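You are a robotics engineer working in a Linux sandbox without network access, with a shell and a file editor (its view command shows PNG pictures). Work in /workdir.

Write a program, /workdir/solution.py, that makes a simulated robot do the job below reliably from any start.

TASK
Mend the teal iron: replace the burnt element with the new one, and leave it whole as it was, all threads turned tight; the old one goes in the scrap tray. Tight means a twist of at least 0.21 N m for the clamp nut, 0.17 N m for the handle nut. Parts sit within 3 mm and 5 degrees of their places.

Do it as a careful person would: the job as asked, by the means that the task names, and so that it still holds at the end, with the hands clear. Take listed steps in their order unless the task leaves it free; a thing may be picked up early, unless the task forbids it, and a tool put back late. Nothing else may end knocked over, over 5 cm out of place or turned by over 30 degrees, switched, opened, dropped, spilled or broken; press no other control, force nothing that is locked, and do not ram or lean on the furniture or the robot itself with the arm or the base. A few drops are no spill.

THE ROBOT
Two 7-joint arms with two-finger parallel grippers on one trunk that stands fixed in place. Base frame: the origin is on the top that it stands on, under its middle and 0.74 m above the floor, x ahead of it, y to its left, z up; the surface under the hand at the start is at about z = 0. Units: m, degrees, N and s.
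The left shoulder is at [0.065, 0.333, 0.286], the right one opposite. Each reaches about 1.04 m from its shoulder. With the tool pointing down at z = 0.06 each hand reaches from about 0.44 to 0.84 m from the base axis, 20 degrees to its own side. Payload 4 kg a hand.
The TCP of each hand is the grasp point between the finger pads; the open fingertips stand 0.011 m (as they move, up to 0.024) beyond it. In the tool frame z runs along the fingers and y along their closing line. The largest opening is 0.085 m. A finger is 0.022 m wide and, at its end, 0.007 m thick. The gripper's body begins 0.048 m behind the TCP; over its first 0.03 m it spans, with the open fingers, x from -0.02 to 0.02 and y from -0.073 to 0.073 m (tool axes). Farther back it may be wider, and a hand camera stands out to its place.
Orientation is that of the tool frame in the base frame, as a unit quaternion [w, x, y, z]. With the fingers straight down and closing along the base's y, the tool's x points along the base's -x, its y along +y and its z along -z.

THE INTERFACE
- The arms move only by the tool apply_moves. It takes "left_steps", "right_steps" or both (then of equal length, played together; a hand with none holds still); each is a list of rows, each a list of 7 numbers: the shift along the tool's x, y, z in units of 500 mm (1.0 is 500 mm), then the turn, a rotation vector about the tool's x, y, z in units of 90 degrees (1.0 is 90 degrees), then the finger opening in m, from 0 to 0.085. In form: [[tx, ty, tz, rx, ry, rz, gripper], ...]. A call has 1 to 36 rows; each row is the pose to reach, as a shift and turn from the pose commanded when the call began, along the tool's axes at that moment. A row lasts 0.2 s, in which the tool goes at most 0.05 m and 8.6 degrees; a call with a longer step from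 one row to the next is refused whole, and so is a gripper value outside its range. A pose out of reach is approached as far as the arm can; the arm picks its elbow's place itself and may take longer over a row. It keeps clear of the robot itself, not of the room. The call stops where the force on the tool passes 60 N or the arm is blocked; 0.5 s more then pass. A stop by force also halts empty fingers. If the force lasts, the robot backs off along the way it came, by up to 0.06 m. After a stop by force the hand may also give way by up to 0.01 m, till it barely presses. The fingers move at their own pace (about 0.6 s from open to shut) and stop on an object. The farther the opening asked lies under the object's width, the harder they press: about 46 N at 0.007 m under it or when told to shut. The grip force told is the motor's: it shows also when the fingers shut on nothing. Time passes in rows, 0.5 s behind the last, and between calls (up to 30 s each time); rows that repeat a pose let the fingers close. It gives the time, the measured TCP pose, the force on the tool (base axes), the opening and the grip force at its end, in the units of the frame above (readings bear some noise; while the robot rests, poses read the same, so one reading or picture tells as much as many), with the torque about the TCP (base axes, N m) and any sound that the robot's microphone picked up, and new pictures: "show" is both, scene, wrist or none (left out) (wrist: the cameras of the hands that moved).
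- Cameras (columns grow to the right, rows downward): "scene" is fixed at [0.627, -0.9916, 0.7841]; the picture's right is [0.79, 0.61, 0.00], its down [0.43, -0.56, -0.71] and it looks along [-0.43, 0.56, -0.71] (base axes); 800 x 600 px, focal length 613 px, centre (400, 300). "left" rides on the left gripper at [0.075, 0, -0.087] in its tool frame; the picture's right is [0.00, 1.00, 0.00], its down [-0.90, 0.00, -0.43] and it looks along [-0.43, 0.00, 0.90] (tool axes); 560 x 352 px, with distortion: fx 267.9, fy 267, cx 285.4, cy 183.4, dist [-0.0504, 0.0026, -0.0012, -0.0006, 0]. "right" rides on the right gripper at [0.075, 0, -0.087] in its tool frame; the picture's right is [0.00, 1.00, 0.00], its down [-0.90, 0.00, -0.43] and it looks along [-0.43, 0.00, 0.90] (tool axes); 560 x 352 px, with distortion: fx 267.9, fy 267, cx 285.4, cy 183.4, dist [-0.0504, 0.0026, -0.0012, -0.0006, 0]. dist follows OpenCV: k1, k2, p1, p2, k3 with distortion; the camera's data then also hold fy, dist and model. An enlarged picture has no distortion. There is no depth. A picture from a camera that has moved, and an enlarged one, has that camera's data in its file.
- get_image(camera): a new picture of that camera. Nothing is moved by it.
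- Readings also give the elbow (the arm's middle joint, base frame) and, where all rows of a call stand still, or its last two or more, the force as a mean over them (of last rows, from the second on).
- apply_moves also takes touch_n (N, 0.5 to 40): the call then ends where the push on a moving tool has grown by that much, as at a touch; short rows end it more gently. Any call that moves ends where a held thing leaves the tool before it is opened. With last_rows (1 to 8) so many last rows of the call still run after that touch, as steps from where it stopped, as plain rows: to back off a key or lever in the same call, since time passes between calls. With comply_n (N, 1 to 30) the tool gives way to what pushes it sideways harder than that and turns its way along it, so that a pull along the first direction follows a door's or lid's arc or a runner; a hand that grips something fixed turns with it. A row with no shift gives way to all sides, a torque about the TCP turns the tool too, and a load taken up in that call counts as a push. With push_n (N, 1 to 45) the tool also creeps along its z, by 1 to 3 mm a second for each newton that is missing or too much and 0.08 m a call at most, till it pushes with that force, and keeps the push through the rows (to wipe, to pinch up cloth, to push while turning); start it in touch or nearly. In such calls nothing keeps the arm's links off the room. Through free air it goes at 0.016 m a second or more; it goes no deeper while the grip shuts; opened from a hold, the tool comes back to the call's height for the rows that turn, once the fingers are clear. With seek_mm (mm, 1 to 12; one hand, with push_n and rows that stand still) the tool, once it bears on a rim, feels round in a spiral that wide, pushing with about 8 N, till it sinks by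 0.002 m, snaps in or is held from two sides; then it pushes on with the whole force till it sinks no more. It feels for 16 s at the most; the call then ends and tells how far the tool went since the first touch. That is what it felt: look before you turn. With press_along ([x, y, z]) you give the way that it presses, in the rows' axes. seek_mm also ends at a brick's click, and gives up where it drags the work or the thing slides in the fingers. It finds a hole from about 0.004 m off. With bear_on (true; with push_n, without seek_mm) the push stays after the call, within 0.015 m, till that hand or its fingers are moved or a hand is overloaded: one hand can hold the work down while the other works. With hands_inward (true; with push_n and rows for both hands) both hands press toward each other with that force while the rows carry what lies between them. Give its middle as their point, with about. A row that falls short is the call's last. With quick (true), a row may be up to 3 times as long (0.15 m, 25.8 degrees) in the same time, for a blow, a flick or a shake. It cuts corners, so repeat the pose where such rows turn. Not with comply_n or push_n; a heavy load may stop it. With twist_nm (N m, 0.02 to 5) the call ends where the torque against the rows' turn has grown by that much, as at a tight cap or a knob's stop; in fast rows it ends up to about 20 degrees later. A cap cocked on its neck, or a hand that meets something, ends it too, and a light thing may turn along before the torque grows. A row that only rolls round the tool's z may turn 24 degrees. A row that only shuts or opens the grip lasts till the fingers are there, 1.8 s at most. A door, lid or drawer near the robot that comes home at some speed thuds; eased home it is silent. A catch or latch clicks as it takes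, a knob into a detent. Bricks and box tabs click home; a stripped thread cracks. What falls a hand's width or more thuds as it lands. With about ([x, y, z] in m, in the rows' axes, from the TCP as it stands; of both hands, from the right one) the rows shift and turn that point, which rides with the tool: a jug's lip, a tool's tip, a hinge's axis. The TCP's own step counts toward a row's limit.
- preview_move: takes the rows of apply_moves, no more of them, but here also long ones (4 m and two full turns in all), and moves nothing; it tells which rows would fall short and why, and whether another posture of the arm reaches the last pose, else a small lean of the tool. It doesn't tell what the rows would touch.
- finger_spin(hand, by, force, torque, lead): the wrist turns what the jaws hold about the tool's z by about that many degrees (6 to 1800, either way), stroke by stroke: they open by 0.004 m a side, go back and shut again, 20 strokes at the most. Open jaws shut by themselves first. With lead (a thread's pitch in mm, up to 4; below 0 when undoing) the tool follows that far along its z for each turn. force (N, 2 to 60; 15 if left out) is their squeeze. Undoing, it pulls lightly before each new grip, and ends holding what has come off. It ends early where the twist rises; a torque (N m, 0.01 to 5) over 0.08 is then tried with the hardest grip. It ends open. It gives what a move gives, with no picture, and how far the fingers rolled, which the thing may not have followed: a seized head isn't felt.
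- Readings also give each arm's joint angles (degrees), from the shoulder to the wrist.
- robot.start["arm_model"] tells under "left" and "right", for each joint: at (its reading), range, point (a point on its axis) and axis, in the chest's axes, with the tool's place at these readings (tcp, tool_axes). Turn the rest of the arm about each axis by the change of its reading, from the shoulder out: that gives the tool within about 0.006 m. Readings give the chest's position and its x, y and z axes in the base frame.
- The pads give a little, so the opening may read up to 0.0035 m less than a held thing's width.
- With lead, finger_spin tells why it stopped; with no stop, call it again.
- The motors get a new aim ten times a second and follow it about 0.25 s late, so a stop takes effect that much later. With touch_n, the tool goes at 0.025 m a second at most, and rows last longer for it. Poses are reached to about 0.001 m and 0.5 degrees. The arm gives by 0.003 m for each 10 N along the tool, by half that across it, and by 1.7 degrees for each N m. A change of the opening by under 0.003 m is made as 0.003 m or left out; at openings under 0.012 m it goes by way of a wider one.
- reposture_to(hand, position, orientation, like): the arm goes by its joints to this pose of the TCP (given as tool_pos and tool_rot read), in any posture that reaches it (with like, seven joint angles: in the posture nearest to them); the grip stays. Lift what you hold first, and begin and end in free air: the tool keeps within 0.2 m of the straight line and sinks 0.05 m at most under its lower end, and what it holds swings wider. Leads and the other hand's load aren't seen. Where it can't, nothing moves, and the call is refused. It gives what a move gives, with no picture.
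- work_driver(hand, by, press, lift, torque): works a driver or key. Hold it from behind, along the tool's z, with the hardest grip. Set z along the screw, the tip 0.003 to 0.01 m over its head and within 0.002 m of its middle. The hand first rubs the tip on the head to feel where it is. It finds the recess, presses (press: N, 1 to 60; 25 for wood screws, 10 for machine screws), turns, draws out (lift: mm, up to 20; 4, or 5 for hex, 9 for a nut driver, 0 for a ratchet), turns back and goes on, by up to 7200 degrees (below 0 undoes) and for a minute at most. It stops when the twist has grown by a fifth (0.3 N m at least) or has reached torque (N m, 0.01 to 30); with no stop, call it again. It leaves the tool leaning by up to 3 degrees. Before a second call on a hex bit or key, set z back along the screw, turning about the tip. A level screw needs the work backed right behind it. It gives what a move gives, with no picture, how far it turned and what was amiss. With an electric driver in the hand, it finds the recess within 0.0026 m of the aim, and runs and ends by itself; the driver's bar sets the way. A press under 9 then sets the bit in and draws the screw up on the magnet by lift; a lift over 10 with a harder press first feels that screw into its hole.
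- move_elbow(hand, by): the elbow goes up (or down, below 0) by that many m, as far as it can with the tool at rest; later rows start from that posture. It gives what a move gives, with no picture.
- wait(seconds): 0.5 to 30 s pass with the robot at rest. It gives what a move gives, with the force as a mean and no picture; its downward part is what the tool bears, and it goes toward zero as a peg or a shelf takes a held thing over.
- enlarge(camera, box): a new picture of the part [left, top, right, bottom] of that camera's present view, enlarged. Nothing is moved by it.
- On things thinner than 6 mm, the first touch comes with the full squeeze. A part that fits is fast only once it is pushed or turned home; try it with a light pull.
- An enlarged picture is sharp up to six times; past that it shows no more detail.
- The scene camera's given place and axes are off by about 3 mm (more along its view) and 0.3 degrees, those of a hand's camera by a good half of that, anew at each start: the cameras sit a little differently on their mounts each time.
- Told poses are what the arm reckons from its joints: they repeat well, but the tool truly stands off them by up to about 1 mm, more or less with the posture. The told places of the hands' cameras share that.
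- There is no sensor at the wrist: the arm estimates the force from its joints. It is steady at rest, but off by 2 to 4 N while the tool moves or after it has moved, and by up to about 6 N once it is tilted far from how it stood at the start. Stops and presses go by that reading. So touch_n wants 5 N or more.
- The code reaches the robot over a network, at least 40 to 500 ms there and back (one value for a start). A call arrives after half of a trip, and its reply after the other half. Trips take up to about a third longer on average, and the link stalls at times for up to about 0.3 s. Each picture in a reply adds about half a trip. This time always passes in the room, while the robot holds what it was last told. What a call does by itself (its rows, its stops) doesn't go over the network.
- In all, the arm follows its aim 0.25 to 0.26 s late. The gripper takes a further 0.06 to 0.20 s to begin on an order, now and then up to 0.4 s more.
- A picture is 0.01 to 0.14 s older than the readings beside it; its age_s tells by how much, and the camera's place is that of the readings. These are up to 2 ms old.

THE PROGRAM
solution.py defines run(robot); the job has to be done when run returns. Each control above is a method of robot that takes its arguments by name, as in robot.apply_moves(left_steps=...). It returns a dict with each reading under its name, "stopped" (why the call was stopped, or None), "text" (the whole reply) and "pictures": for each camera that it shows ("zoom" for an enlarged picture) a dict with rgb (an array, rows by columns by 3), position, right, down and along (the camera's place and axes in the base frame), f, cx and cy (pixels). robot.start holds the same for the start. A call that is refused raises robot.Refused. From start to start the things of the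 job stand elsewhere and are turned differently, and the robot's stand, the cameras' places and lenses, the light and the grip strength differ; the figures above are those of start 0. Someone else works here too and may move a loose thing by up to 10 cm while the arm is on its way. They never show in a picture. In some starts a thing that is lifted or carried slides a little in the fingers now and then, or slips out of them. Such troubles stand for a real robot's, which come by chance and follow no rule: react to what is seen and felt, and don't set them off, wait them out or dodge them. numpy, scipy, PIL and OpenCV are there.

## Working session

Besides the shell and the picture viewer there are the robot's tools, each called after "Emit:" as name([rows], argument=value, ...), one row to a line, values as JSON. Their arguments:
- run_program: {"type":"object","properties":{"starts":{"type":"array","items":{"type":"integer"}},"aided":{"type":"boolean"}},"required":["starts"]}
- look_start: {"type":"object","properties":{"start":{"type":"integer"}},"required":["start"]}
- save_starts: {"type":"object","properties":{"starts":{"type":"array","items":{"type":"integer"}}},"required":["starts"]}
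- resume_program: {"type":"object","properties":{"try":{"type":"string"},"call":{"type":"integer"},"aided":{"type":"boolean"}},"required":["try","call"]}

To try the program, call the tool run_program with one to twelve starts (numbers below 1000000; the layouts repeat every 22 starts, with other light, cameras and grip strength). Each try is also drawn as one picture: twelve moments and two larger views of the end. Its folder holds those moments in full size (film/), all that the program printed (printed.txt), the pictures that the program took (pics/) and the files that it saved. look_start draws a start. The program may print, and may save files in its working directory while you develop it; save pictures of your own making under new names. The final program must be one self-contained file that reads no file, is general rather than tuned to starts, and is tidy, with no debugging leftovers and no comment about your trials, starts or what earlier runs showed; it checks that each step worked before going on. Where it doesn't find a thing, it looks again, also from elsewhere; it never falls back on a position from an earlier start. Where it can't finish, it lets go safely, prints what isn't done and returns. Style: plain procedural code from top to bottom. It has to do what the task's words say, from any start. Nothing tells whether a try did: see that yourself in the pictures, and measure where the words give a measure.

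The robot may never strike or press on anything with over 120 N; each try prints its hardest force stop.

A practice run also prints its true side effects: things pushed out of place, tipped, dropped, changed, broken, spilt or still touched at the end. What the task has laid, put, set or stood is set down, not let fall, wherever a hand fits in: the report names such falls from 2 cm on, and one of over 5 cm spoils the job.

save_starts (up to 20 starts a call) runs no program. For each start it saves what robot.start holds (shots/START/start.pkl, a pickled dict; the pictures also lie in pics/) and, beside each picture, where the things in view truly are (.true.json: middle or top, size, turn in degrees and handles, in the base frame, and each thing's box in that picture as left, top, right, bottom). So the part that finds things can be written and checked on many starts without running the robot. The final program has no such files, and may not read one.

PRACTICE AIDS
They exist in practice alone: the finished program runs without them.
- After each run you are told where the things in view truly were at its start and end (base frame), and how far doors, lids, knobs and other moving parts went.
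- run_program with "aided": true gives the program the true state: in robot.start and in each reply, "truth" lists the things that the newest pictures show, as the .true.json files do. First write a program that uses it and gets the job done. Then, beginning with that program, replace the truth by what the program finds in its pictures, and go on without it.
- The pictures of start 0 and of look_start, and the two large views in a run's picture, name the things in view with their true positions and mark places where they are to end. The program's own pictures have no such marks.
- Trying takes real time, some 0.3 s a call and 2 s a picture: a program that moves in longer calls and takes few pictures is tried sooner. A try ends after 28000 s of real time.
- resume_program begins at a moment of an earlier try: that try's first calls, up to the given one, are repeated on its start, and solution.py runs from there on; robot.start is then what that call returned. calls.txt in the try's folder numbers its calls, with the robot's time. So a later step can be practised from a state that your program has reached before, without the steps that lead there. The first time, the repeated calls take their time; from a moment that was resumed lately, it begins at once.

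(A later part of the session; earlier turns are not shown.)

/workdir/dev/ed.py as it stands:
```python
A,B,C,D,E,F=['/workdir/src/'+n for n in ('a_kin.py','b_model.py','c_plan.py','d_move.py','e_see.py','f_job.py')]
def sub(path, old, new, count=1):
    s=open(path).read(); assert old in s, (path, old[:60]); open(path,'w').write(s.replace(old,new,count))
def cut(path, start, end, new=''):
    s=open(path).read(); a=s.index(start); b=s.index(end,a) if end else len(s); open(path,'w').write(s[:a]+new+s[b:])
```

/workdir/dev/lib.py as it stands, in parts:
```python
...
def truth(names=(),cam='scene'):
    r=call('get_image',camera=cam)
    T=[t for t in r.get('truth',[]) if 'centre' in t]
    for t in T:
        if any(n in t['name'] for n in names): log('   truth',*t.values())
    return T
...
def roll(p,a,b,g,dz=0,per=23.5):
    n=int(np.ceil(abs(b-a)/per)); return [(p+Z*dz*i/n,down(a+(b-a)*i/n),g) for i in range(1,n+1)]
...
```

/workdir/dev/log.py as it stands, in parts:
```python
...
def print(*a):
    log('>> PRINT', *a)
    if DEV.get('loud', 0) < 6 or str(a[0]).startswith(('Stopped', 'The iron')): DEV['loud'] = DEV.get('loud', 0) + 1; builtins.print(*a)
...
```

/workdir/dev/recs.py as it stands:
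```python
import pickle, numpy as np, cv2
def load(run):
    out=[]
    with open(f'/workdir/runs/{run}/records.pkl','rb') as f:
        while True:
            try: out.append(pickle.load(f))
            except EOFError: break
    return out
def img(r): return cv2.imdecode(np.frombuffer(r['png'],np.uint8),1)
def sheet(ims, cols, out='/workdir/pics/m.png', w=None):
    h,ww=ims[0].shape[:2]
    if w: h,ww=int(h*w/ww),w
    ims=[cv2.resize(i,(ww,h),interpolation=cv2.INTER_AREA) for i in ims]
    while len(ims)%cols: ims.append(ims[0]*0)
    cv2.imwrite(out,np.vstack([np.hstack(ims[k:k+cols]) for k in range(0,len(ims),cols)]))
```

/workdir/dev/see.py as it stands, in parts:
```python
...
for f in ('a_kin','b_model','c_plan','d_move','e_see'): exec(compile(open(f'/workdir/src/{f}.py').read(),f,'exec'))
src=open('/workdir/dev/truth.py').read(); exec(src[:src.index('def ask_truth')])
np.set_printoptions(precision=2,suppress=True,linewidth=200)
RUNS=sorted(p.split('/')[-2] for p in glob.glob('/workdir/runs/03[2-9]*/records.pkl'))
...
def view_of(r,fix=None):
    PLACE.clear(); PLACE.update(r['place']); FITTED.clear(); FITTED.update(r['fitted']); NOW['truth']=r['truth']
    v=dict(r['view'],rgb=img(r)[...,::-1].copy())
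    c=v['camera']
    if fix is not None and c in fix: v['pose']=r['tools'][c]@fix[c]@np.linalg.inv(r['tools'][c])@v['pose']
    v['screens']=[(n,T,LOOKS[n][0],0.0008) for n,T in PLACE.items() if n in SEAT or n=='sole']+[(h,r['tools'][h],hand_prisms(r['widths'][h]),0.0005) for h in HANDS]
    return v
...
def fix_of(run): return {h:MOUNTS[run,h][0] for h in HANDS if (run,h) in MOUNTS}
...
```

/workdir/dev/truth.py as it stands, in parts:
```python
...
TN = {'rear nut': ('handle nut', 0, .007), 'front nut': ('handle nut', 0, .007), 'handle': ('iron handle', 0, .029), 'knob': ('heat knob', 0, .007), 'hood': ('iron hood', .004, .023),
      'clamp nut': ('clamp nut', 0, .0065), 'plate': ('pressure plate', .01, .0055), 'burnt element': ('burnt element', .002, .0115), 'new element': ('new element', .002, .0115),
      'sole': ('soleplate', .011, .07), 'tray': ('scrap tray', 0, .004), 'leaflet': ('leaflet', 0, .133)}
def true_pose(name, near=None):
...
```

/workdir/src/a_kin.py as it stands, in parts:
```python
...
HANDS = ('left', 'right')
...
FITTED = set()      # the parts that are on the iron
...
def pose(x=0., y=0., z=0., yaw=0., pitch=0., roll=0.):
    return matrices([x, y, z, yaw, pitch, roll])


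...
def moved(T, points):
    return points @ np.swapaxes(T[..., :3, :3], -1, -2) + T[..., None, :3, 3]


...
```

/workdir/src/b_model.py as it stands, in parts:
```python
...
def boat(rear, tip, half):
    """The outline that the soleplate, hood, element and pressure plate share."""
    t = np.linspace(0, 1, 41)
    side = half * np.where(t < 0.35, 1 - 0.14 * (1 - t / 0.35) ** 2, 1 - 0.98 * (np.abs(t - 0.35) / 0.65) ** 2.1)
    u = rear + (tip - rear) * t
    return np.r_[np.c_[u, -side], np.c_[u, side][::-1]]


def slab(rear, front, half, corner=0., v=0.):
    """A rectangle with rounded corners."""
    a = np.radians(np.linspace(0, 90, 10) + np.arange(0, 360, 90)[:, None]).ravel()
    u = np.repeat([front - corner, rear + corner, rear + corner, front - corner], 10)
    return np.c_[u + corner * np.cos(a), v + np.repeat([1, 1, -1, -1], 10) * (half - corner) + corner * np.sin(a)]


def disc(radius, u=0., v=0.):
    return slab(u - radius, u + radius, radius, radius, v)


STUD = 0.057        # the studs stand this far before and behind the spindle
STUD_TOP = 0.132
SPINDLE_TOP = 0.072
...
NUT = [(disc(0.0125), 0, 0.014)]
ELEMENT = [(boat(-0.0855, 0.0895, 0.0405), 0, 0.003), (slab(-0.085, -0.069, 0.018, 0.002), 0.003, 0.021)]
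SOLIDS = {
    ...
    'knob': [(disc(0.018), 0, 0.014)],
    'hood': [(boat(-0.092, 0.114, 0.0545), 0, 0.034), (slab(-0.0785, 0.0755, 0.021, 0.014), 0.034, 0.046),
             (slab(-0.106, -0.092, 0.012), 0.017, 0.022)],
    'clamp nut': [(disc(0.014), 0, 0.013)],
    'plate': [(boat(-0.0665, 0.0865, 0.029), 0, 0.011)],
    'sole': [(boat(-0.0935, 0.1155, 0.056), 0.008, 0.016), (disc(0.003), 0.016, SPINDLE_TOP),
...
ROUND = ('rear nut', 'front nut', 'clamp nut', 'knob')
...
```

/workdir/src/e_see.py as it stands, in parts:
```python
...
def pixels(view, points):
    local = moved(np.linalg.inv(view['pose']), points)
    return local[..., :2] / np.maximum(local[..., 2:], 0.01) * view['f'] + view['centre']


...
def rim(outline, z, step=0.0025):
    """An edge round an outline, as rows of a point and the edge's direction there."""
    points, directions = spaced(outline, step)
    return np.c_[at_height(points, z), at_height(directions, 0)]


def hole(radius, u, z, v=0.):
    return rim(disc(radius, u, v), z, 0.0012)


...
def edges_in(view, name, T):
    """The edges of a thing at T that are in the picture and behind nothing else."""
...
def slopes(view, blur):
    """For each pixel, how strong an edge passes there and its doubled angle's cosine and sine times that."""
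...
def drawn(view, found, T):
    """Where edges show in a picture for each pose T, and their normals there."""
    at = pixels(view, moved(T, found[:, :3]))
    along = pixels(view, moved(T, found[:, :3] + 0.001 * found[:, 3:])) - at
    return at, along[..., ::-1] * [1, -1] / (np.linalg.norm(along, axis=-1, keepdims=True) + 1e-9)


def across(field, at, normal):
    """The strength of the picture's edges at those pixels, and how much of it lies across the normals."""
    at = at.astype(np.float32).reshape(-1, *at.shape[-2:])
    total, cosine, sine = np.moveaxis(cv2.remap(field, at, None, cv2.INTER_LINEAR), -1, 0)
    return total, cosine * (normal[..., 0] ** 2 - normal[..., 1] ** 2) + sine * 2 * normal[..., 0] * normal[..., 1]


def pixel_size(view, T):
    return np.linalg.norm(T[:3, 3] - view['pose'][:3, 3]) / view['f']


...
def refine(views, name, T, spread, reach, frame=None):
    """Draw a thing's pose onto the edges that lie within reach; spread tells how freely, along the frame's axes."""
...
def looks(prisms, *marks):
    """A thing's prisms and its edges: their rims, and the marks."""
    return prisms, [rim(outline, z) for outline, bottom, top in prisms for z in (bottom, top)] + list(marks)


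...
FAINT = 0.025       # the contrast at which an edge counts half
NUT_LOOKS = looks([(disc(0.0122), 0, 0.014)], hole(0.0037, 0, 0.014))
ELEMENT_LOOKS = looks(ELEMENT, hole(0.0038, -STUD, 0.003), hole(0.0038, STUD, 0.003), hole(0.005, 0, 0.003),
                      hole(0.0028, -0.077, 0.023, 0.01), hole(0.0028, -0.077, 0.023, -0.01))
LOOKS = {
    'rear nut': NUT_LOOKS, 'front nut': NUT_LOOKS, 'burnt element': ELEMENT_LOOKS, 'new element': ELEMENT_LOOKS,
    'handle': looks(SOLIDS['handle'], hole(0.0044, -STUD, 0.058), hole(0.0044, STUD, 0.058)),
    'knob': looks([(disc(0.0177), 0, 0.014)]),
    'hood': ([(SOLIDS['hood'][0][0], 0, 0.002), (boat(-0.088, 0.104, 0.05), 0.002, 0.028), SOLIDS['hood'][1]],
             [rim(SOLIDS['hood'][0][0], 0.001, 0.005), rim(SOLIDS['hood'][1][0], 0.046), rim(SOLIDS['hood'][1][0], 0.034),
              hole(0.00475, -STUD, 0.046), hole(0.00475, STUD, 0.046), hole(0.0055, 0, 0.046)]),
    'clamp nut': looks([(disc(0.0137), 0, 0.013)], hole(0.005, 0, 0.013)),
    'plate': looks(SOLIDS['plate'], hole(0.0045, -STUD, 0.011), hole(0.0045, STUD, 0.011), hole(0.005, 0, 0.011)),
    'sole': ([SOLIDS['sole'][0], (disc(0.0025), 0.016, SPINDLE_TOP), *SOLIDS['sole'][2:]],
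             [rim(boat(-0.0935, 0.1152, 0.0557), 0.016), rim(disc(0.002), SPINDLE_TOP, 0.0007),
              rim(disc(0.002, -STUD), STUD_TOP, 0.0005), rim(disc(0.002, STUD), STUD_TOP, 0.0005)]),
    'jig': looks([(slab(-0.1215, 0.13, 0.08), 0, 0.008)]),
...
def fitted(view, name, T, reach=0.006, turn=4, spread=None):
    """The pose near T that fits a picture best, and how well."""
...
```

View /workdir/pics/m.png

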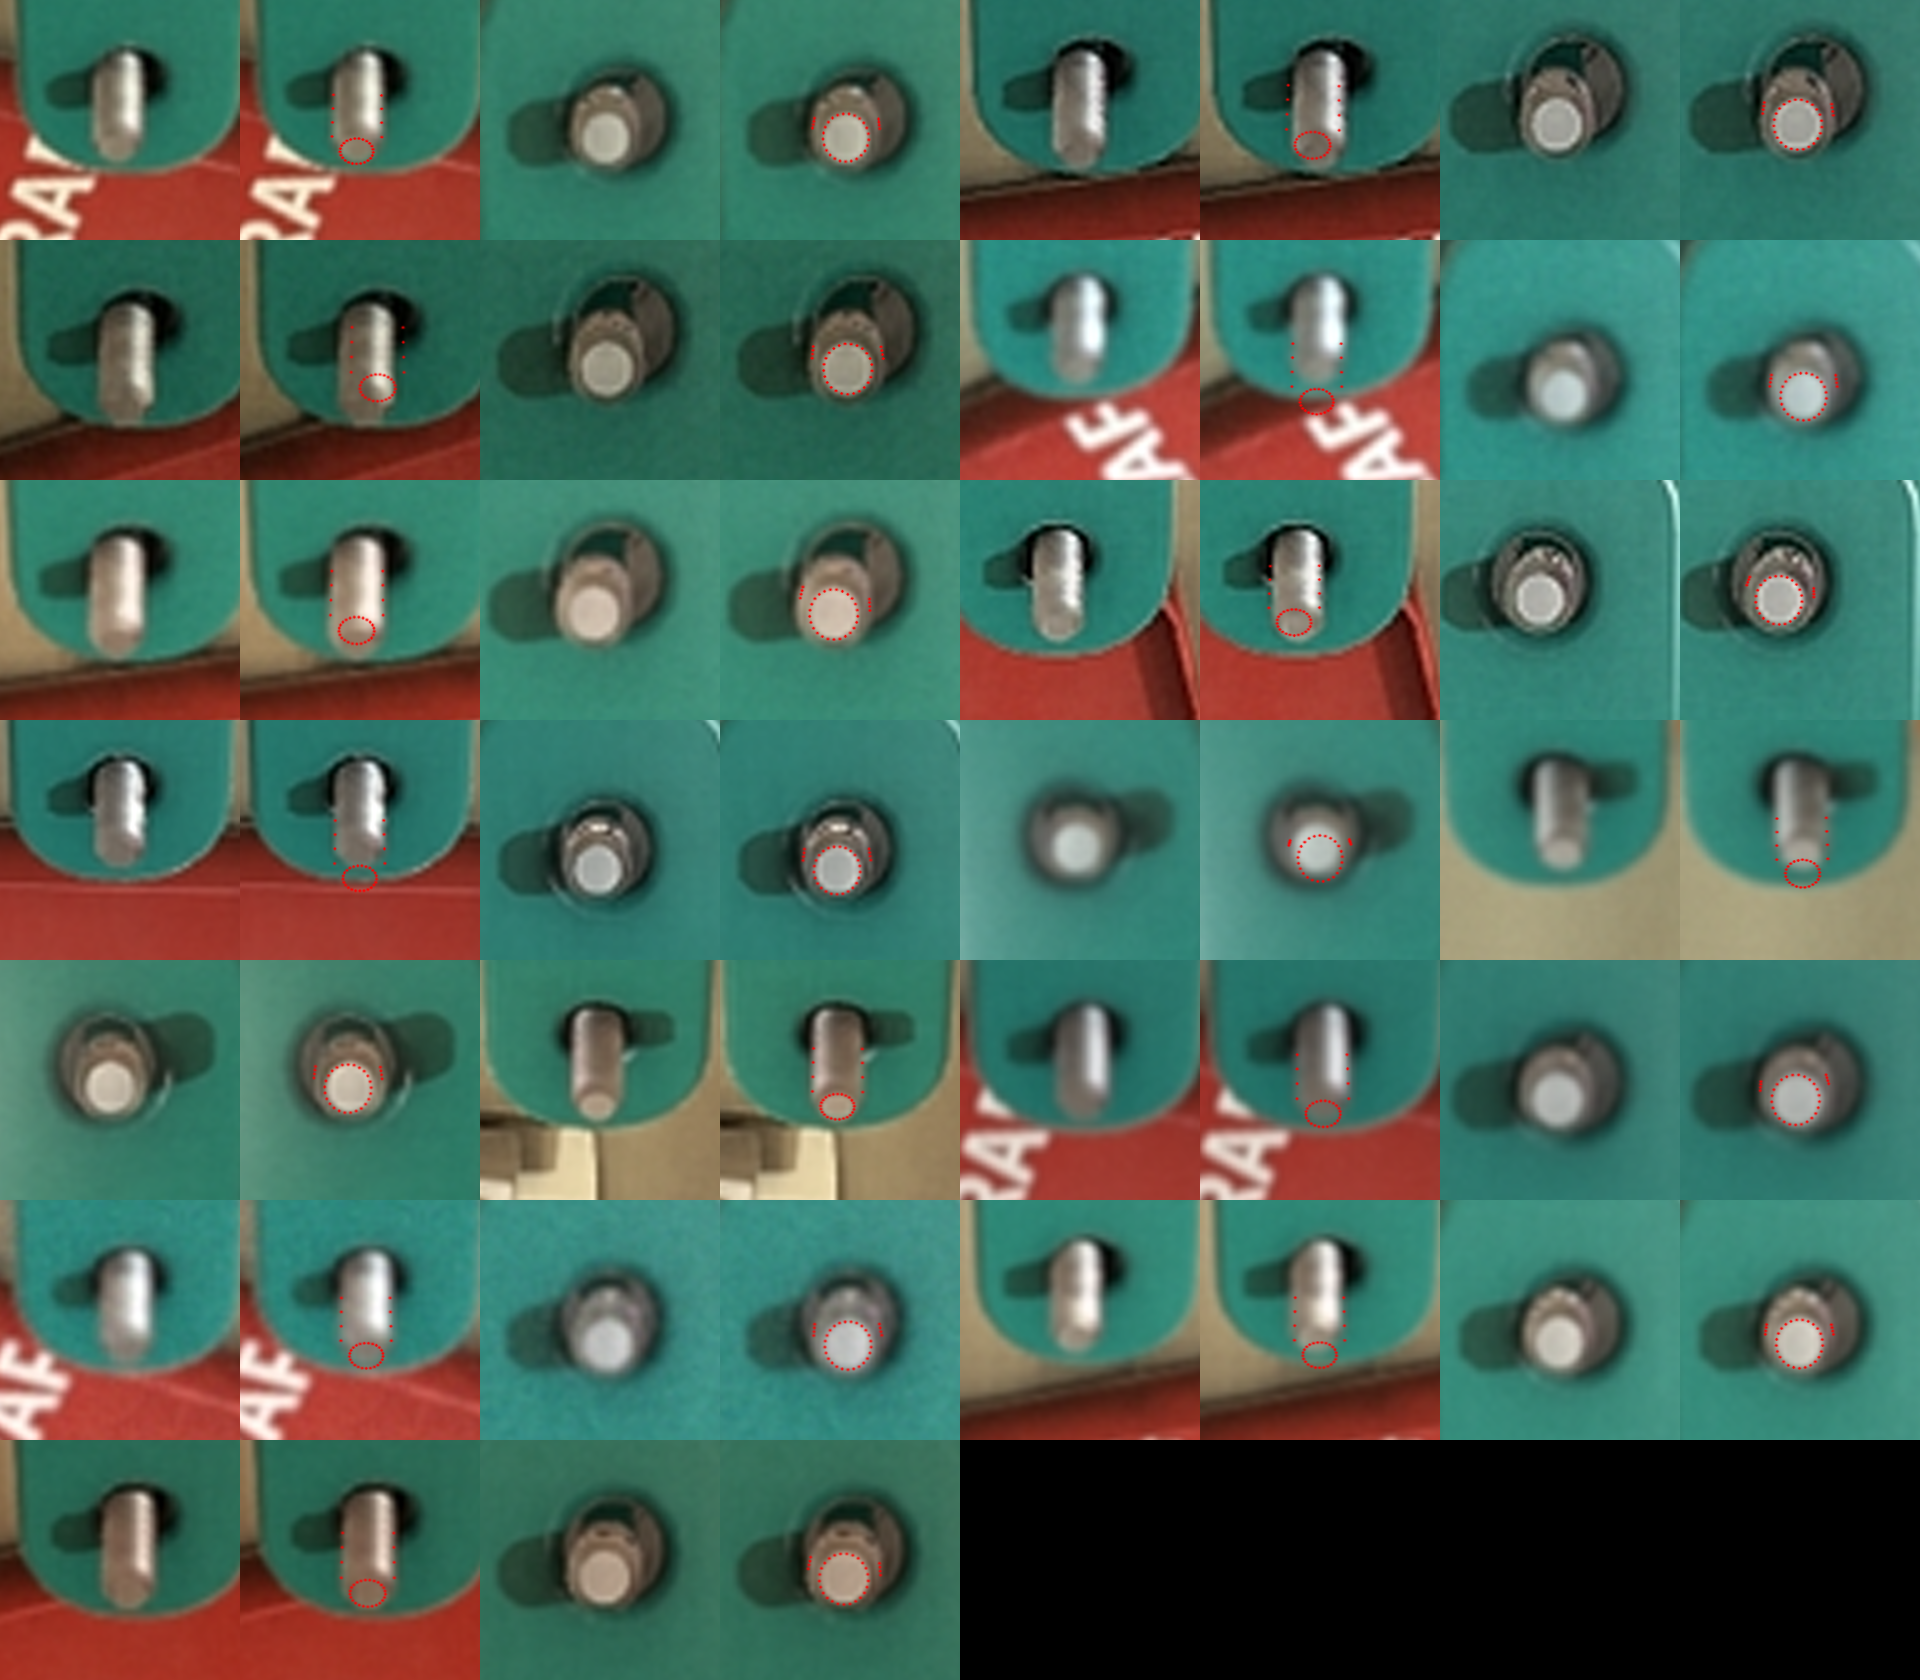

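```bash
cd /workdir && cat > dev/mounts.py <<'E'
from see import *
out={}
for run in RUNS[int(sys.argv[1])::2]:
    R=load(run); rows={h:[] for h in HANDS}; seen={}
    for i,r in enumerate(R):
        n=r['name']
        if r['kind']!='sight' or n=='tray' or n=='sole' and len(r['fitted'])<8: continue
        v=view_of(r); T0,t=true_pose(n)
        if T0 is None or t.get('tilt',0)>0: continue
        if n=='sole':
            if r['n']>70 or ('nuts',0) in seen: continue
            n='nuts'
        if n in ROUND or n in FITTED and n in('handle','plate') or n not in FITTED and T0[2,3]>0.002: continue
        key=(n,n in FITTED); seen[key]=seen.get(key,0)+1
        if seen[key]>2: continue
        c=[fitted(v,n,pose(z=dz)@T0,0.005,1.5,np.array([.003,.003,.003,2,0,0])) for dz in (-0.003,0.003)]
        m,T=max(c,key=lambda p:p[0])
        if m>0.45: rows[v['camera']].append((i,n,T0,T,r['tools'][v['camera']],v['pose'],m))
    for h in HANDS:
        if len(rows[h])<2: continue
        A=[];b=[]
        for i,n,T0,T,tl,cam,m in rows[h]:
            p=moved(T,np.array([[0,0,max(q[2] for q in LOOKS[n][0])]]))[0]; q=tl[:3,:3].T@(p-cam[:3,3])
            A.append(np.c_[tl[:3,:3]@np.c_[np.eye(3),np.cross(np.eye(3),q).T],np.eye(3)]); b.append((T0-T)[:3,3])
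        A=np.concatenate(A);b=np.concatenate(b); s=np.array([.002]*3+[.002]*3+[.0006]*3)
        x=np.linalg.lstsq(np.r_[A*s/0.0005,np.eye(9)],np.r_[b/0.0005,np.zeros(9)],rcond=None)[0]*s
        e=(b-A@x).reshape(-1,3)*1000
        c=(np.linalg.inv(tl)@cam)[:3,3]; F=np.eye(4); F[:3,:3]=Rotation.from_rotvec(x[3:6]).as_matrix(); F[:3,3]=c-F[:3,:3]@c+x[:3]
        out[run,h]=F,rows[h],x[6:]
        print(run[4:],h[0],len(rows[h]),'t',x[:3]*1000,'r',np.degrees(x[3:6]),'base',x[6:]*1000,'rms',np.sqrt((e**2).mean(0)),' '.join('%s%.1f'%(r[1][:2],z) for r,z in zip(rows[h],e[:,2])),flush=True)
pickle.dump(out,open(f'/tmp/mounts{sys.argv[1]}.pkl','wb'))
E
(python dev/mounts.py 0 & python dev/mounts.py 1; wait); python -c "
import pickle
pickle.dump({**pickle.load(open('/tmp/mounts0.pkl','rb')),**pickle.load(open('/tmp/mounts1.pkl','rb'))},open('/tmp/mounts.pkl','wb'))"
```

```text
start12 l 2 t [ 0.39  0.71 -1.6 ] r [0.   0.06 0.  ] base [ 0.68 -0.17  0.22] rms [0.26 0.16 0.62] ne-0.5 ha0.7
start3 r 12 t [ 0.1   2.16 -0.6 ] r [-0.03  0.02 -0.02] base [ 0.91 -0.1  -0.12] rms [0.51 0.43 0.84] nu-1.6 ha0.4 ho1.0 ho0.7 pl-0.6 bu-0.8 ne-0.7 ne-0.2 pl-0.7 ho0.8 ho1.2 ha0.5
start23 r 12 t [0.44 0.98 2.84] r [ 0.   -0.05  0.01] base [-0.26 -0.88 -0.23] rms [0.34 0.36 0.87] nu-0.8 ha0.4 ho1.2 ho1.4 pl-0.5 bu-0.4 ne-1.4 ne-0.8 pl-0.7 ho0.9 ho-0.1 ha0.7
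start24 l 9 t [ 1.73 -0.06 -6.1 ] r [0.02 0.08 0.01] base [0.2  0.33 0.22] rms [0.34 0.93 1.69] ne-1.6 ha0.6 ho1.1 ho1.1 pl-2.4 pl-2.8 ho1.7 ho2.0 ha0.4
start24 r 3 t [ 1.42  1.21 -0.82] r [-0.01  0.07 -0.02] base [-0.25 -0.23  0.3 ] rms [0.29 0.47 3.03] bu-0.9 ne-3.0 ne4.2
start25 r 12 t [ 1.12  2.25 -0.72] r [-0.03  0.08  0.03] base [ 0.63  0.41 -0.17] rms [0.4  0.62 1.17] nu-1.3 ha1.0 ho1.7 ho1.7 pl-1.3 bu-0.8 ne-1.2 ne-1.1 pl-0.8 ho1.4 ho0.4 ha0.3
start28 l 2 t [ 1.25  0.43 -0.26] r [-0.    0.11  0.01] base [ 0.1  -0.32  0.08] rms [0.12 0.14 0.52] ne-0.5 ne0.5
start28 r 11 t [-1.87  0.22  0.29] r [-0.    0.25  0.01] base [ 1.25 -0.94  0.87] rms [0.34 0.55 2.42] nu-1.6 ha-0.1 ho0.9 ho-0.2 pl-1.5 bu-1.3 ne7.3 pl-1.6 ho0.4 ho-1.1 ha-0.6
start30 l 10 t [ 1.03 -0.14 -3.95] r [ 0.    0.09 -0.01] base [ 0.26 -0.37  0.32] rms [0.36 0.58 1.04] ne-1.3 ha1.0 ho0.4 ho0.8 pl-0.4 ne-2.2 pl-0.2 ho0.5 ho1.5 ha0.2
start30 r 2 t [ 3.36  0.07 -1.22] r [-0.15 -0.1  -0.02] base [0.71 0.31 0.17] rms [0.53 0.96 1.84] bu-1.8 ne1.9
start31 l 10 t [ 1.28 -1.68 -4.49] r [-0.01 -0.04 -0.05] base [-0.27  0.2  -0.13] rms [0.86 0.6  1.47] ne-1.1 nu0.1 ha0.7 ho1.3 ho1.0 pl-2.6 pl-2.5 ho1.9 ho1.0 ha0.3
start31 r 2 t [ 1.29 -0.07 -0.91] r [0.01 0.02 0.  ] base [-0.27 -0.31  0.07] rms [0.1  0.13 0.16] bu0.2 ne-0.1
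start32 r 12 t [0.78 0.54 0.17] r [ 0.01  0.01 -0.04] base [-0.47 -0.99 -0.23] rms [0.26 0.42 0.74] nu-0.7 ha0.4 ho0.5 ho1.3 pl-0.3 bu-0.3 ne-0.5 ne-1.5 pl-0.5 ho1.0 ho0.2 ha0.4
start34 l 7 t [-1.54 -2.71  1.47] r [0.06 0.12 0.03] base [ 0.21 -0.05 -0.04] rms [0.44 0.17 0.76] ne-1.0 nu-0.7 ha0.9 ho0.6 ho1.0 pl-0.6 pl-0.3
start34 r 3 t [ 1.23  0.34 -1.61] r [-0.    0.01 -0.  ] base [0.23 0.6  0.07] rms [0.16 0.15 0.09] bu0.1 ne-0.1 ne0.1
start35 r 7 t [ 0.09 -1.71 -0.94] r [0.11 0.12 0.13] base [-0.63  0.57 -0.01] rms [0.59 0.53 1.46] nu-1.6 ha0.1 ho1.5 ho2.7 pl-0.9 bu-0.5 ne-1.3
start40 l 6 t [-0.39 -0.57 -3.01] r [0.02 0.12 0.03] base [-0.41 -0.21 -0.08] rms [0.38 0.65 1.79] nu-3.7 ha0.7 ho1.4 ho1.8 pl0.0 pl-0.3
start40 r 4 t [-0.14  0.71 -1.48] r [-0.01  0.04 -0.  ] base [ 0.47 -0.76 -0.4 ] rms [0.17 0.22 0.35] ne-0.7 bu0.2 ne0.0 ne0.1
start43 r 13 t [-0.68 -0.19 -1.8 ] r [ 0.04  0.11 -0.02] base [-0.77 -0.06 -0.41] rms [0.58 0.58 1.62] ne-1.3 nu-1.7 ha-0.5 ho1.3 ho0.8 pl-1.0 bu0.1 ne-2.6 ne4.2 pl-0.7 ho0.5 ho1.0 ha-0.3
```

```bash
cd /workdir && cat > dev/resid.py <<'E'
from see import *
def peaks(v,f,T,span=0.0015):
    nrm=np.cross(f[:,3:],[0,0,1]); off=np.linspace(-span,span,61)
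    at,normal=drawn(v,f,T)
    P=pixels(v,moved(T,(f[:,:3]+off[:,None,None]*nrm).reshape(-1,3))).reshape(61,-1,2)
    tot,ag=across(slopes(v,0.00015/pixel_size(v,T)),P,normal); s=np.sqrt(np.maximum(ag,0))
    peak=(s>=np.roll(s,1,0))&(s>=np.roll(s,-1,0)); m=(peak*s/(s+FAINT)*np.exp(-(off[:,None]/0.0012)**2))[1:-1]
    return off[1:-1][m.argmax(0)],m.max(0)
for name in sys.argv[1:]:
    pr,marks=LOOKS[name]; holes=[k for k,m in enumerate(marks) if np.ptp(m[:,0])<0.013 and abs(m[:,1].mean())<0.002]
    LOOKS['h']=(pr,[marks[k] for k in holes]); acc={}; dz=[]
    for run in RUNS:
        fix=fix_of(run); n=0
        for r in load(run):
            if r['kind']=='sight' and r['name']==name and (name not in r['fitted'] or name in('hood',)) and n<2 and r['view']['camera'] in fix:
                v=view_of(r,fix); v['screens']=[s for s in v['screens'] if s[0]!=name]; T0=true_pose(name)[0]
                if T0 is None: continue
                sp=np.array([.003,.003,.003,2,0,0]); m,T1=fitted(v,name,T0,0.004,1.5,sp)
                if m<0.45: continue
                T=T1
                if name not in ROUND:
                    for _ in range(2): T=refine([v],'h',T,sp,0.001)
                n+=1; dz.append(((T1-T0)[2,3],(T-T0)[2,3],(np.linalg.inv(T)@T1)[0,3]))
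                vis=cKDTree(edges_in(v,name,T)[:,:3])
                for k,mk in enumerate(marks):
                    f=mk[vis.query(mk[:,:3])[0]<1e-6]
                    if len(f)<2: continue
                    o,w=peaks(v,f,T); nrm=np.cross(f[:,3:],[0,0,1])
                    seg=np.where(nrm[:,0]<-0.8,'rear',np.where(nrm[:,0]>0.8,'front',np.where(f[:,0]>0.05,'fore',np.where(f[:,0]>0,'mid','aft'))))
                    for sg in set(seg):
                        ok=(seg==sg)&(w>0.3)
                        if ok.sum()>1: acc.setdefault((k,'%.1f'%(f[0,2]*1000),'hole' if k in holes else 'rim'),{}).setdefault(sg,[]).append(o[ok].mean())
    dz=np.array(dz)*1000; print(name,len(dz),'dz all / holes / du: median',np.median(dz,0),'sd',dz.std(0))
    for k,a in sorted(acc.items()): print('   ',k,' '.join('%s %.2f(%.2f)'%(s,np.median(x)*1000,np.std(x)*1000) for s,x in sorted(a.items()) if len(x)>3))
E
(python dev/resid.py handle hood 'rear nut' knob > /tmp/a.txt & python dev/resid.py plate 'new element' 'burnt element' 'clamp nut' > /tmp/b.txt; wait); cat /tmp/a.txt /tmp/b.txt
```

```text
handle 22 dz all / holes / du: median [-0.43  0.13 -0.01] sd [0.54 0.61 0.07]
    (0, '40.0', 'rim') front 0.03(0.17) rear 0.07(0.09)
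    (1, '58.0', 'rim') aft -0.22(0.12) fore -0.13(0.25) front -0.01(0.53) mid -0.05(0.06) rear -0.76(0.47)
    (6, '58.0', 'hole') aft 0.08(0.16) front 0.03(0.16) rear -0.09(0.15)
    (7, '58.0', 'hole') fore 0.19(0.20) front 0.00(0.20) rear 0.06(0.15)
hood 24 dz all / holes / du: median [-1.15 -0.55  0.08] sd [0.53 1.27 0.52]
    (0, '1.0', 'rim') aft 0.10(0.21) fore 0.33(0.23) mid 0.17(0.16) rear 0.04(0.46)
    (1, '46.0', 'rim') aft -0.08(0.17) fore -0.10(0.16) front -0.13(0.35) mid 0.00(0.16) rear -0.38(0.47)
    (2, '34.0', 'rim') front 0.02(0.25) rear -0.35(0.45)
    (3, '46.0', 'hole') aft -0.44(0.22) front -0.73(0.20) rear -0.01(0.23)
    (4, '46.0', 'hole') fore -0.34(0.27) front -0.07(0.11) rear -0.78(0.36)
    (5, '46.0', 'hole') aft -0.12(0.16) front -0.13(0.30) mid -0.16(0.15) rear -0.04(0.24)
rear nut 17 dz all / holes / du: median [-2.3 -2.3  0. ] sd [1.04 1.04 0.  ]
    (0, '0.0', 'rim') aft -0.13(0.18) front -0.12(0.21) mid -0.28(0.17)
    (1, '14.0', 'rim') aft -0.12(0.08) front -0.20(0.14) mid -0.13(0.11) rear -0.18(0.13)
    (2, '14.0', 'hole') aft 0.00(0.16) front 0.08(0.14) mid 0.11(0.15) rear 0.02(0.16)
knob 21 dz all / holes / du: median [0.03 0.03 0.  ] sd [0.95 0.95 0.  ]
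    (0, '0.0', 'rim') aft -0.13(0.11) front -0.29(0.13) mid -0.09(0.14) rear -0.07(0.12)
    (1, '14.0', 'rim') aft 0.05(0.05) front 0.03(0.14) mid 0.04(0.08) rear 0.10(0.12)
plate 23 dz all / holes / du: median [0.74 0.24 0.15] sd [0.73 1.19 0.29]
    (0, '0.0', 'rim') rear -0.49(0.41)
    (1, '11.0', 'rim') aft -0.06(0.19) fore 0.24(0.13) mid 0.18(0.21) rear -0.21(0.21)
    (2, '11.0', 'hole') aft -0.30(0.16) front -0.59(0.22) rear -0.02(0.30)
    (3, '11.0', 'hole') fore -0.45(0.11) front -0.26(0.13) rear -0.67(0.25)
    (4, '11.0', 'hole') aft 0.13(0.19) front 0.10(0.12) mid 0.14(0.11) rear 0.20(0.21)
new element 21 dz all / holes / du: median [0.93 1.09 0.19] sd [1.17 1.06 0.23]
    (0, '0.0', 'rim') aft -0.02(0.25) fore 0.22(0.08) mid -0.01(0.19) rear -0.43(0.14)
    (1, '3.0', 'rim') aft -0.09(0.11) fore 0.56(0.09) mid 0.13(0.13) rear -0.41(0.17)
    (2, '3.0', 'rim') aft -0.24(0.25) front -0.16(0.35)
    (3, '21.0', 'rim') aft -0.30(0.09) front 0.03(0.23) rear -0.66(0.47)
    (4, '3.0', 'hole') aft 0.02(0.09) front -0.05(0.11) rear 0.04(0.10)
    (5, '3.0', 'hole') fore -0.02(0.09) front 0.03(0.10) rear -0.08(0.14)
    (6, '3.0', 'hole') aft -0.14(0.12) front -0.17(0.08) mid -0.18(0.11) rear -0.18(0.11)
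    (7, '23.0', 'rim') aft -0.02(0.18) front 0.49(0.10) rear -0.50(0.33)
    (8, '23.0', 'rim') aft -0.09(0.22) front 0.53(0.18) rear -0.45(0.27)
burnt element 12 dz all / holes / du: median [ 0.32 -0.11  0.08] sd [1.28 1.44 0.31]
    (0, '0.0', 'rim') aft 0.28(0.15) rear -0.15(0.13)
    (1, '3.0', 'rim') aft -0.04(0.11) fore 0.53(0.15) mid 0.12(0.14) rear -0.09(0.24)
    (2, '3.0', 'rim') aft -0.25(0.23) rear 0.29(0.51)
    (3, '21.0', 'rim') aft -0.02(0.10) front -0.15(0.34) rear -0.48(0.39)
    (4, '3.0', 'hole') aft 0.02(0.07) front -0.06(0.12)
    (5, '3.0', 'hole') fore -0.01(0.11) front 0.10(0.12) rear -0.26(0.20)
    (6, '3.0', 'hole') aft 0.01(0.15) front -0.11(0.06) mid -0.06(0.08) rear -0.08(0.22)
    (7, '23.0', 'rim') aft -0.02(0.15) front 0.38(0.17) rear -0.24(0.21)
    (8, '23.0', 'rim') aft 0.12(0.11) front 0.50(0.17) rear -0.12(0.19)
clamp nut 23 dz all / holes / du: median [-2.5 -2.5  0. ] sd [0.92 0.92 0.  ]
    (0, '0.0', 'rim') aft -0.36(0.19) front -0.13(0.09) mid -0.32(0.29) rear -0.23(0.13)
    (1, '13.0', 'rim') aft -0.10(0.07) front -0.03(0.08) mid -0.08(0.07) rear -0.09(0.09)
    (2, '13.0', 'hole') aft -0.05(0.05) front -0.06(0.06) mid -0.06(0.04) rear -0.07(0.04)
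```

```bash
cd /workdir && python - <<'E'
exec(open('dev/ed.py').read())
sub(B,"ELEMENT = [(boat(-0.0855, 0.0895, 0.0405), 0, 0.003), (slab(-0.085, -0.069, 0.018, 0.002), 0.003, 0.021)]","ELEMENT = [(boat(-0.085, 0.0903, 0.0405), 0, 0.003), (slab(-0.0845, -0.069, 0.0178, 0.002), 0.003, 0.021)]")
sub(B,"boat(-0.0665, 0.0865, 0.029)","boat(-0.066, 0.087, 0.029)")
sub(B,"slab(-0.0785, 0.0755, 0.021, 0.014)","slab(-0.078, 0.0753, 0.0208, 0.014)")
sub(E,"looks([(disc(0.0122), 0, 0.014)], hole(0.0037, 0, 0.014))","looks([(disc(0.01195), 0, 0.014)], hole(0.0037, 0, 0.014))")
sub(E,"hole(0.005, 0, 0.003),\n                      hole(0.0028, -0.077, 0.023, 0.01), hole(0.0028, -0.077, 0.023, -0.01))","hole(0.00485, 0, 0.003),\n                      hole(0.0028, -0.0765, 0.023, 0.01), hole(0.0028, -0.0765, 0.023, -0.01))")
sub(E,"hole(0.00475, -STUD, 0.046), hole(0.00475, STUD, 0.046), hole(0.0055, 0, 0.046)","hole(0.0043, -STUD, 0.046), hole(0.0043, STUD, 0.046), hole(0.0054, 0, 0.046)")
sub(E,"looks([(disc(0.0137), 0, 0.013)], hole(0.005, 0, 0.013))","looks([(disc(0.01347), 0, 0.013)], hole(0.0049, 0, 0.013))")
sub(E,"hole(0.0045, -STUD, 0.011), hole(0.0045, STUD, 0.011), hole(0.005, 0, 0.011)","hole(0.0041, -STUD, 0.011), hole(0.0041, STUD, 0.011), hole(0.0051, 0, 0.011)")
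sub(E,"rim(disc(0.002), SPINDLE_TOP, 0.0007),\n              rim(disc(0.002, -STUD), STUD_TOP, 0.0005), rim(disc(0.002, STUD), STUD_TOP, 0.0005)","rim(disc(0.0018), SPINDLE_TOP, 0.0007),\n              rim(disc(0.00185, -STUD), STUD_TOP, 0.0005), rim(disc(0.00185, STUD), STUD_TOP, 0.0005)")
s=open('dev/truth.py').read().replace("('pressure plate', .01,","('pressure plate', .0105,").replace("element', .002,","element', .0025,"); open('dev/truth.py','w').write(s)
E
cat > dev/mm.sh <<'E'
(python dev/mounts.py 0 & python dev/mounts.py 1; wait); python -c "
import pickle
pickle.dump({**pickle.load(open('/tmp/mounts0.pkl','rb')),**pickle.load(open('/tmp/mounts1.pkl','rb'))},open('/tmp/mounts.pkl','wb'))"
E
sh dev/mm.sh; (python dev/resid.py handle hood 'rear nut' knob > /tmp/a.txt & python dev/resid.py plate 'new element' 'burnt element' 'clamp nut' > /tmp/b.txt; wait); cat /tmp/a.txt /tmp/b.txt
```

```text
start12 l 2 t [ 0.32  0.67 -1.46] r [0.   0.07 0.  ] base [ 0.72 -0.14  0.21] rms [0.27 0.16 0.79] ne-0.7 ha0.9
start3 r 12 t [ 0.03  2.18 -0.22] r [-0.03  0.02 -0.03] base [ 0.94 -0.13 -0.17] rms [0.4  0.37 0.6 ] nu-0.7 ha0.8 ho0.3 ho0.3 pl-0.7 bu-0.3 ne-0.8 ne0.1 pl-0.9 ho0.2 ho0.5 ha0.9
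start23 r 12 t [0.18 0.99 2.97] r [ 0.   -0.03  0.01] base [-0.18 -0.97 -0.35] rms [0.35 0.28 0.66] nu-0.6 ha0.7 ho0.5 ho0.7 pl-0.7 bu-0.0 ne-1.2 ne-0.1 pl-0.8 ho0.4 ho-0.1 ha1.0
start24 l 9 t [ 1.64 -0.04 -5.47] r [0.02 0.07 0.01] base [0.21 0.3  0.25] rms [0.36 0.79 1.32] ne-1.0 ha1.1 ho0.4 ho0.4 pl-1.9 pl-2.3 ho1.2 ho1.3 ha1.0
start24 r 3 t [0.78 1.11 1.16] r [-0.02 -0.03 -0.  ] base [-0.63 -0.75 -0.25] rms [0.27 0.36 0.65] bu0.8 ne-0.8 ne-0.2
start25 r 12 t [ 1.01  2.24 -0.42] r [-0.04  0.08  0.03] base [ 0.69  0.4  -0.24] rms [0.31 0.51 0.91] nu-0.7 ha1.4 ho1.0 ho0.8 pl-1.2 bu-0.3 ne-1.2 ne-0.6 pl-1.0 ho0.9 ho0.1 ha0.7
start28 l 2 t [ 1.53  0.48 -0.06] r [-0.    0.06  0.01] base [ 0.25 -0.09  0.14] rms [0.13 0.2  0.11] ne-0.1 ne0.1
start28 r 11 t [-1.89  0.25  0.52] r [0.  0.2 0. ] base [ 1.27 -1.02  0.51] rms [0.31 0.42 1.95] nu-1.2 ha0.4 ho0.2 ho-0.3 pl-1.5 bu-1.0 ne5.8 pl-1.5 ho0.2 ho-0.8 ha-0.1
start30 l 10 t [ 1.05 -0.22 -3.26] r [-0.02  0.05 -0.02] base [ 0.25 -0.42  0.41] rms [0.37 0.56 0.9 ] ne-0.0 ha1.5 ho-0.5 ho0.2 pl-0.4 ne-2.1 pl0.0 ho0.2 ho0.7 ha0.8
start30 r 2 t [ 2.37  0.53 -2.45] r [-0.09 -0.06 -0.02] base [-0.16  0.39  0.59] rms [0.21 0.57 0.96] bu-0.7 ne1.1
start31 l 9 t [ 0.91 -1.65 -3.61] r [-0.02 -0.02 -0.02] base [-0.51  0.06  0.2 ] rms [0.34 0.55 1.2 ] ne-0.2 ha1.3 ho0.5 ho0.7 pl-2.1 pl-2.1 ho0.8 ho0.4 ha0.8
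start31 r 2 t [ 1.23 -0.08 -0.87] r [0.02 0.03 0.  ] base [-0.31 -0.34  0.07] rms [0.12 0.15 0.23] bu0.2 ne-0.2
start32 r 12 t [0.76 0.51 0.45] r [ 0.   -0.01 -0.04] base [-0.5  -1.09 -0.28] rms [0.27 0.43 0.6 ] nu-0.3 ha0.7 ho0.1 ho0.7 pl-0.6 bu0.0 ne-0.4 ne-1.3 pl-0.5 ho0.4 ho0.3 ha0.7
start34 l 7 t [-1.61 -2.65  1.87] r [0.07 0.12 0.03] base [ 0.19 -0.08 -0.02] rms [0.5  0.2  0.69] ne-0.9 nu-0.5 ha1.3 ho0.3 ho0.5 pl-0.4 pl-0.3
start34 r 3 t [ 0.85  0.56 -0.98] r [-0.01  0.01 -0.  ] base [0.48 1.05 0.03] rms [0.26 1.02 0.43] bu0.5 ne0.0 ne-0.5
start35 r 7 t [-0.   -1.77 -0.64] r [0.09 0.11 0.11] base [-0.58  0.52 -0.15] rms [0.51 0.32 0.85] nu-1.0 ha0.5 ho0.7 ho1.3 pl-0.7 bu0.0 ne-1.0
start40 l 6 t [-0.5  -0.32 -2.43] r [ 0.02  0.1  -0.01] base [-0.31 -0.36 -0.07] rms [0.42 0.36 1.38] nu-2.9 ha1.2 ho0.8 ho0.8 pl0.1 pl-0.2
start40 r 4 t [ 0.04  0.86 -1.6 ] r [-0.01  0.05  0.  ] base [ 0.66 -0.57 -0.35] rms [0.21 0.22 0.35] ne-0.6 bu0.3 ne0.1 ne-0.0
start43 r 13 t [-0.47 -0.11 -0.67] r [ 0.07 -0.06 -0.  ] base [-0.72 -0.16 -0.44] rms [0.47 0.59 0.82] ne-0.3 nu-1.5 ha0.4 ho0.9 ho0.8 pl-0.9 bu0.2 ne-1.6 ne-0.3 pl-0.2 ho0.6 ho1.0 ha0.6
handle 22 dz all / holes / du: median [-0.96 -0.26 -0.02] sd [0.56 0.63 0.07]
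    (0, '40.0', 'rim') front 0.02(0.16) rear 0.09(0.08)
    (1, '58.0', 'rim') aft -0.21(0.12) fore -0.14(0.24) front -0.01(0.53) mid -0.06(0.06) rear -0.73(0.47)
    (6, '58.0', 'hole') aft 0.08(0.17) front 0.03(0.16) rear -0.09(0.15)
    (7, '58.0', 'hole') fore 0.19(0.20) front -0.02(0.20) rear 0.06(0.14)
hood 24 dz all / holes / du: median [-0.46  0.3   0.21] sd [0.37 0.99 0.4 ]
    (0, '1.0', 'rim') aft 0.04(0.15) fore 0.30(0.26) mid -0.03(0.15) rear -0.49(0.32)
    (1, '46.0', 'rim') aft 0.00(0.15) fore -0.09(0.19) front -0.42(0.36) mid 0.05(0.15) rear -0.60(0.38)
    (2, '34.0', 'rim') front -0.06(0.25) rear -0.60(0.43)
    (3, '46.0', 'hole') aft -0.23(0.22) front -0.16(0.39) rear 0.06(0.27)
    (4, '46.0', 'hole') fore -0.03(0.22) front -0.09(0.17) rear -0.27(0.31)
    (5, '46.0', 'hole') aft -0.05(0.12) front -0.11(0.22) mid -0.10(0.11) rear -0.02(0.22)
rear nut 17 dz all / holes / du: median [-0.6 -0.6  0. ] sd [0.99 0.99 0.  ]
    (0, '0.0', 'rim') aft -0.10(0.20) front -0.09(0.16) mid -0.16(0.21)
    (1, '14.0', 'rim') aft -0.04(0.06) front -0.07(0.16) mid -0.02(0.13) rear -0.13(0.11)
    (2, '14.0', 'hole') aft 0.13(0.18) front 0.12(0.15) mid 0.13(0.15) rear 0.10(0.19)
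knob 21 dz all / holes / du: median [-0.24 -0.24  0.  ] sd [1.02 1.02 0.  ]
    (0, '0.0', 'rim') aft -0.11(0.11) front -0.27(0.13) mid -0.09(0.14) rear -0.09(0.12)
    (1, '14.0', 'rim') aft 0.04(0.05) front 0.03(0.15) mid 0.03(0.09) rear 0.10(0.12)
plate 23 dz all / holes / du: median [0.77 0.53 0.05] sd [0.62 0.54 0.38]
    (0, '0.0', 'rim') rear -0.42(0.39)
    (1, '11.0', 'rim') aft -0.00(0.09) fore 0.02(0.05) mid -0.06(0.04) rear -0.04(0.10)
    (2, '11.0', 'hole') aft 0.02(0.21) front 0.01(0.11) rear 0.07(0.12)
    (3, '11.0', 'hole') fore -0.14(0.14) front -0.07(0.14) rear -0.15(0.21)
    (4, '11.0', 'hole') aft 0.02(0.16) front -0.02(0.12) mid 0.04(0.14) rear 0.09(0.18)
new element 21 dz all / holes / du: median [0.73 0.89 0.02] sd [0.84 0.81 0.21]
    (0, '0.0', 'rim') aft -0.07(0.25) fore -0.22(0.06) mid -0.17(0.19) rear -0.09(0.15)
    (1, '3.0', 'rim') aft -0.12(0.09) fore 0.17(0.09) mid -0.10(0.12) rear 0.03(0.17)
    (2, '3.0', 'rim') aft -0.11(0.35) front -0.14(0.32) rear 0.59(0.24)
    (3, '21.0', 'rim') aft -0.14(0.10) front 0.05(0.25) rear -0.37(0.54)
    (4, '3.0', 'hole') aft 0.02(0.09) front 0.03(0.09) rear 0.02(0.09)
    (5, '3.0', 'hole') fore -0.01(0.08) front -0.01(0.09) rear -0.04(0.16)
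    (6, '3.0', 'hole') aft -0.04(0.09) front -0.04(0.08) mid -0.07(0.09) rear -0.03(0.11)
    (7, '23.0', 'rim') aft 0.11(0.19) front 0.10(0.36) rear -0.10(0.21)
    (8, '23.0', 'rim') aft 0.02(0.21) front 0.11(0.25) rear -0.07(0.16)
burnt element 12 dz all / holes / du: median [ 0.31  0.42 -0.07] sd [0.86 1.01 0.16]
    (0, '0.0', 'rim') aft 0.28(0.22) rear 0.11(0.10)
    (1, '3.0', 'rim') aft -0.11(0.06) fore 0.06(0.12) mid -0.20(0.08) rear 0.19(0.17)
    (2, '3.0', 'rim') aft -0.23(0.11) rear 0.48(0.65)
    (3, '21.0', 'rim') aft 0.09(0.06) front -0.23(0.36) rear -0.24(0.42)
    (4, '3.0', 'hole') aft 0.03(0.07) front -0.01(0.08)
    (5, '3.0', 'hole') fore -0.06(0.14) front -0.01(0.12) rear -0.11(0.18)
    (6, '3.0', 'hole') aft 0.15(0.12) front 0.02(0.08) mid 0.04(0.07) rear 0.07(0.23)
    (7, '23.0', 'rim') aft -0.02(0.13) front 0.10(0.18) rear 0.14(0.17)
    (8, '23.0', 'rim') aft 0.17(0.12) front 0.15(0.18) rear 0.18(0.12)
clamp nut 23 dz all / holes / du: median [-0.86 -0.86  0.  ] sd [0.96 0.96 0.  ]
    (0, '0.0', 'rim') aft -0.21(0.20) front -0.04(0.04) mid -0.23(0.22) rear -0.17(0.16)
    (1, '13.0', 'rim') aft -0.04(0.05) front -0.01(0.10) mid -0.04(0.05) rear -0.01(0.10)
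    (2, '13.0', 'hole') aft -0.01(0.07) front -0.02(0.05) mid -0.01(0.04) rear 0.03(0.04)
```

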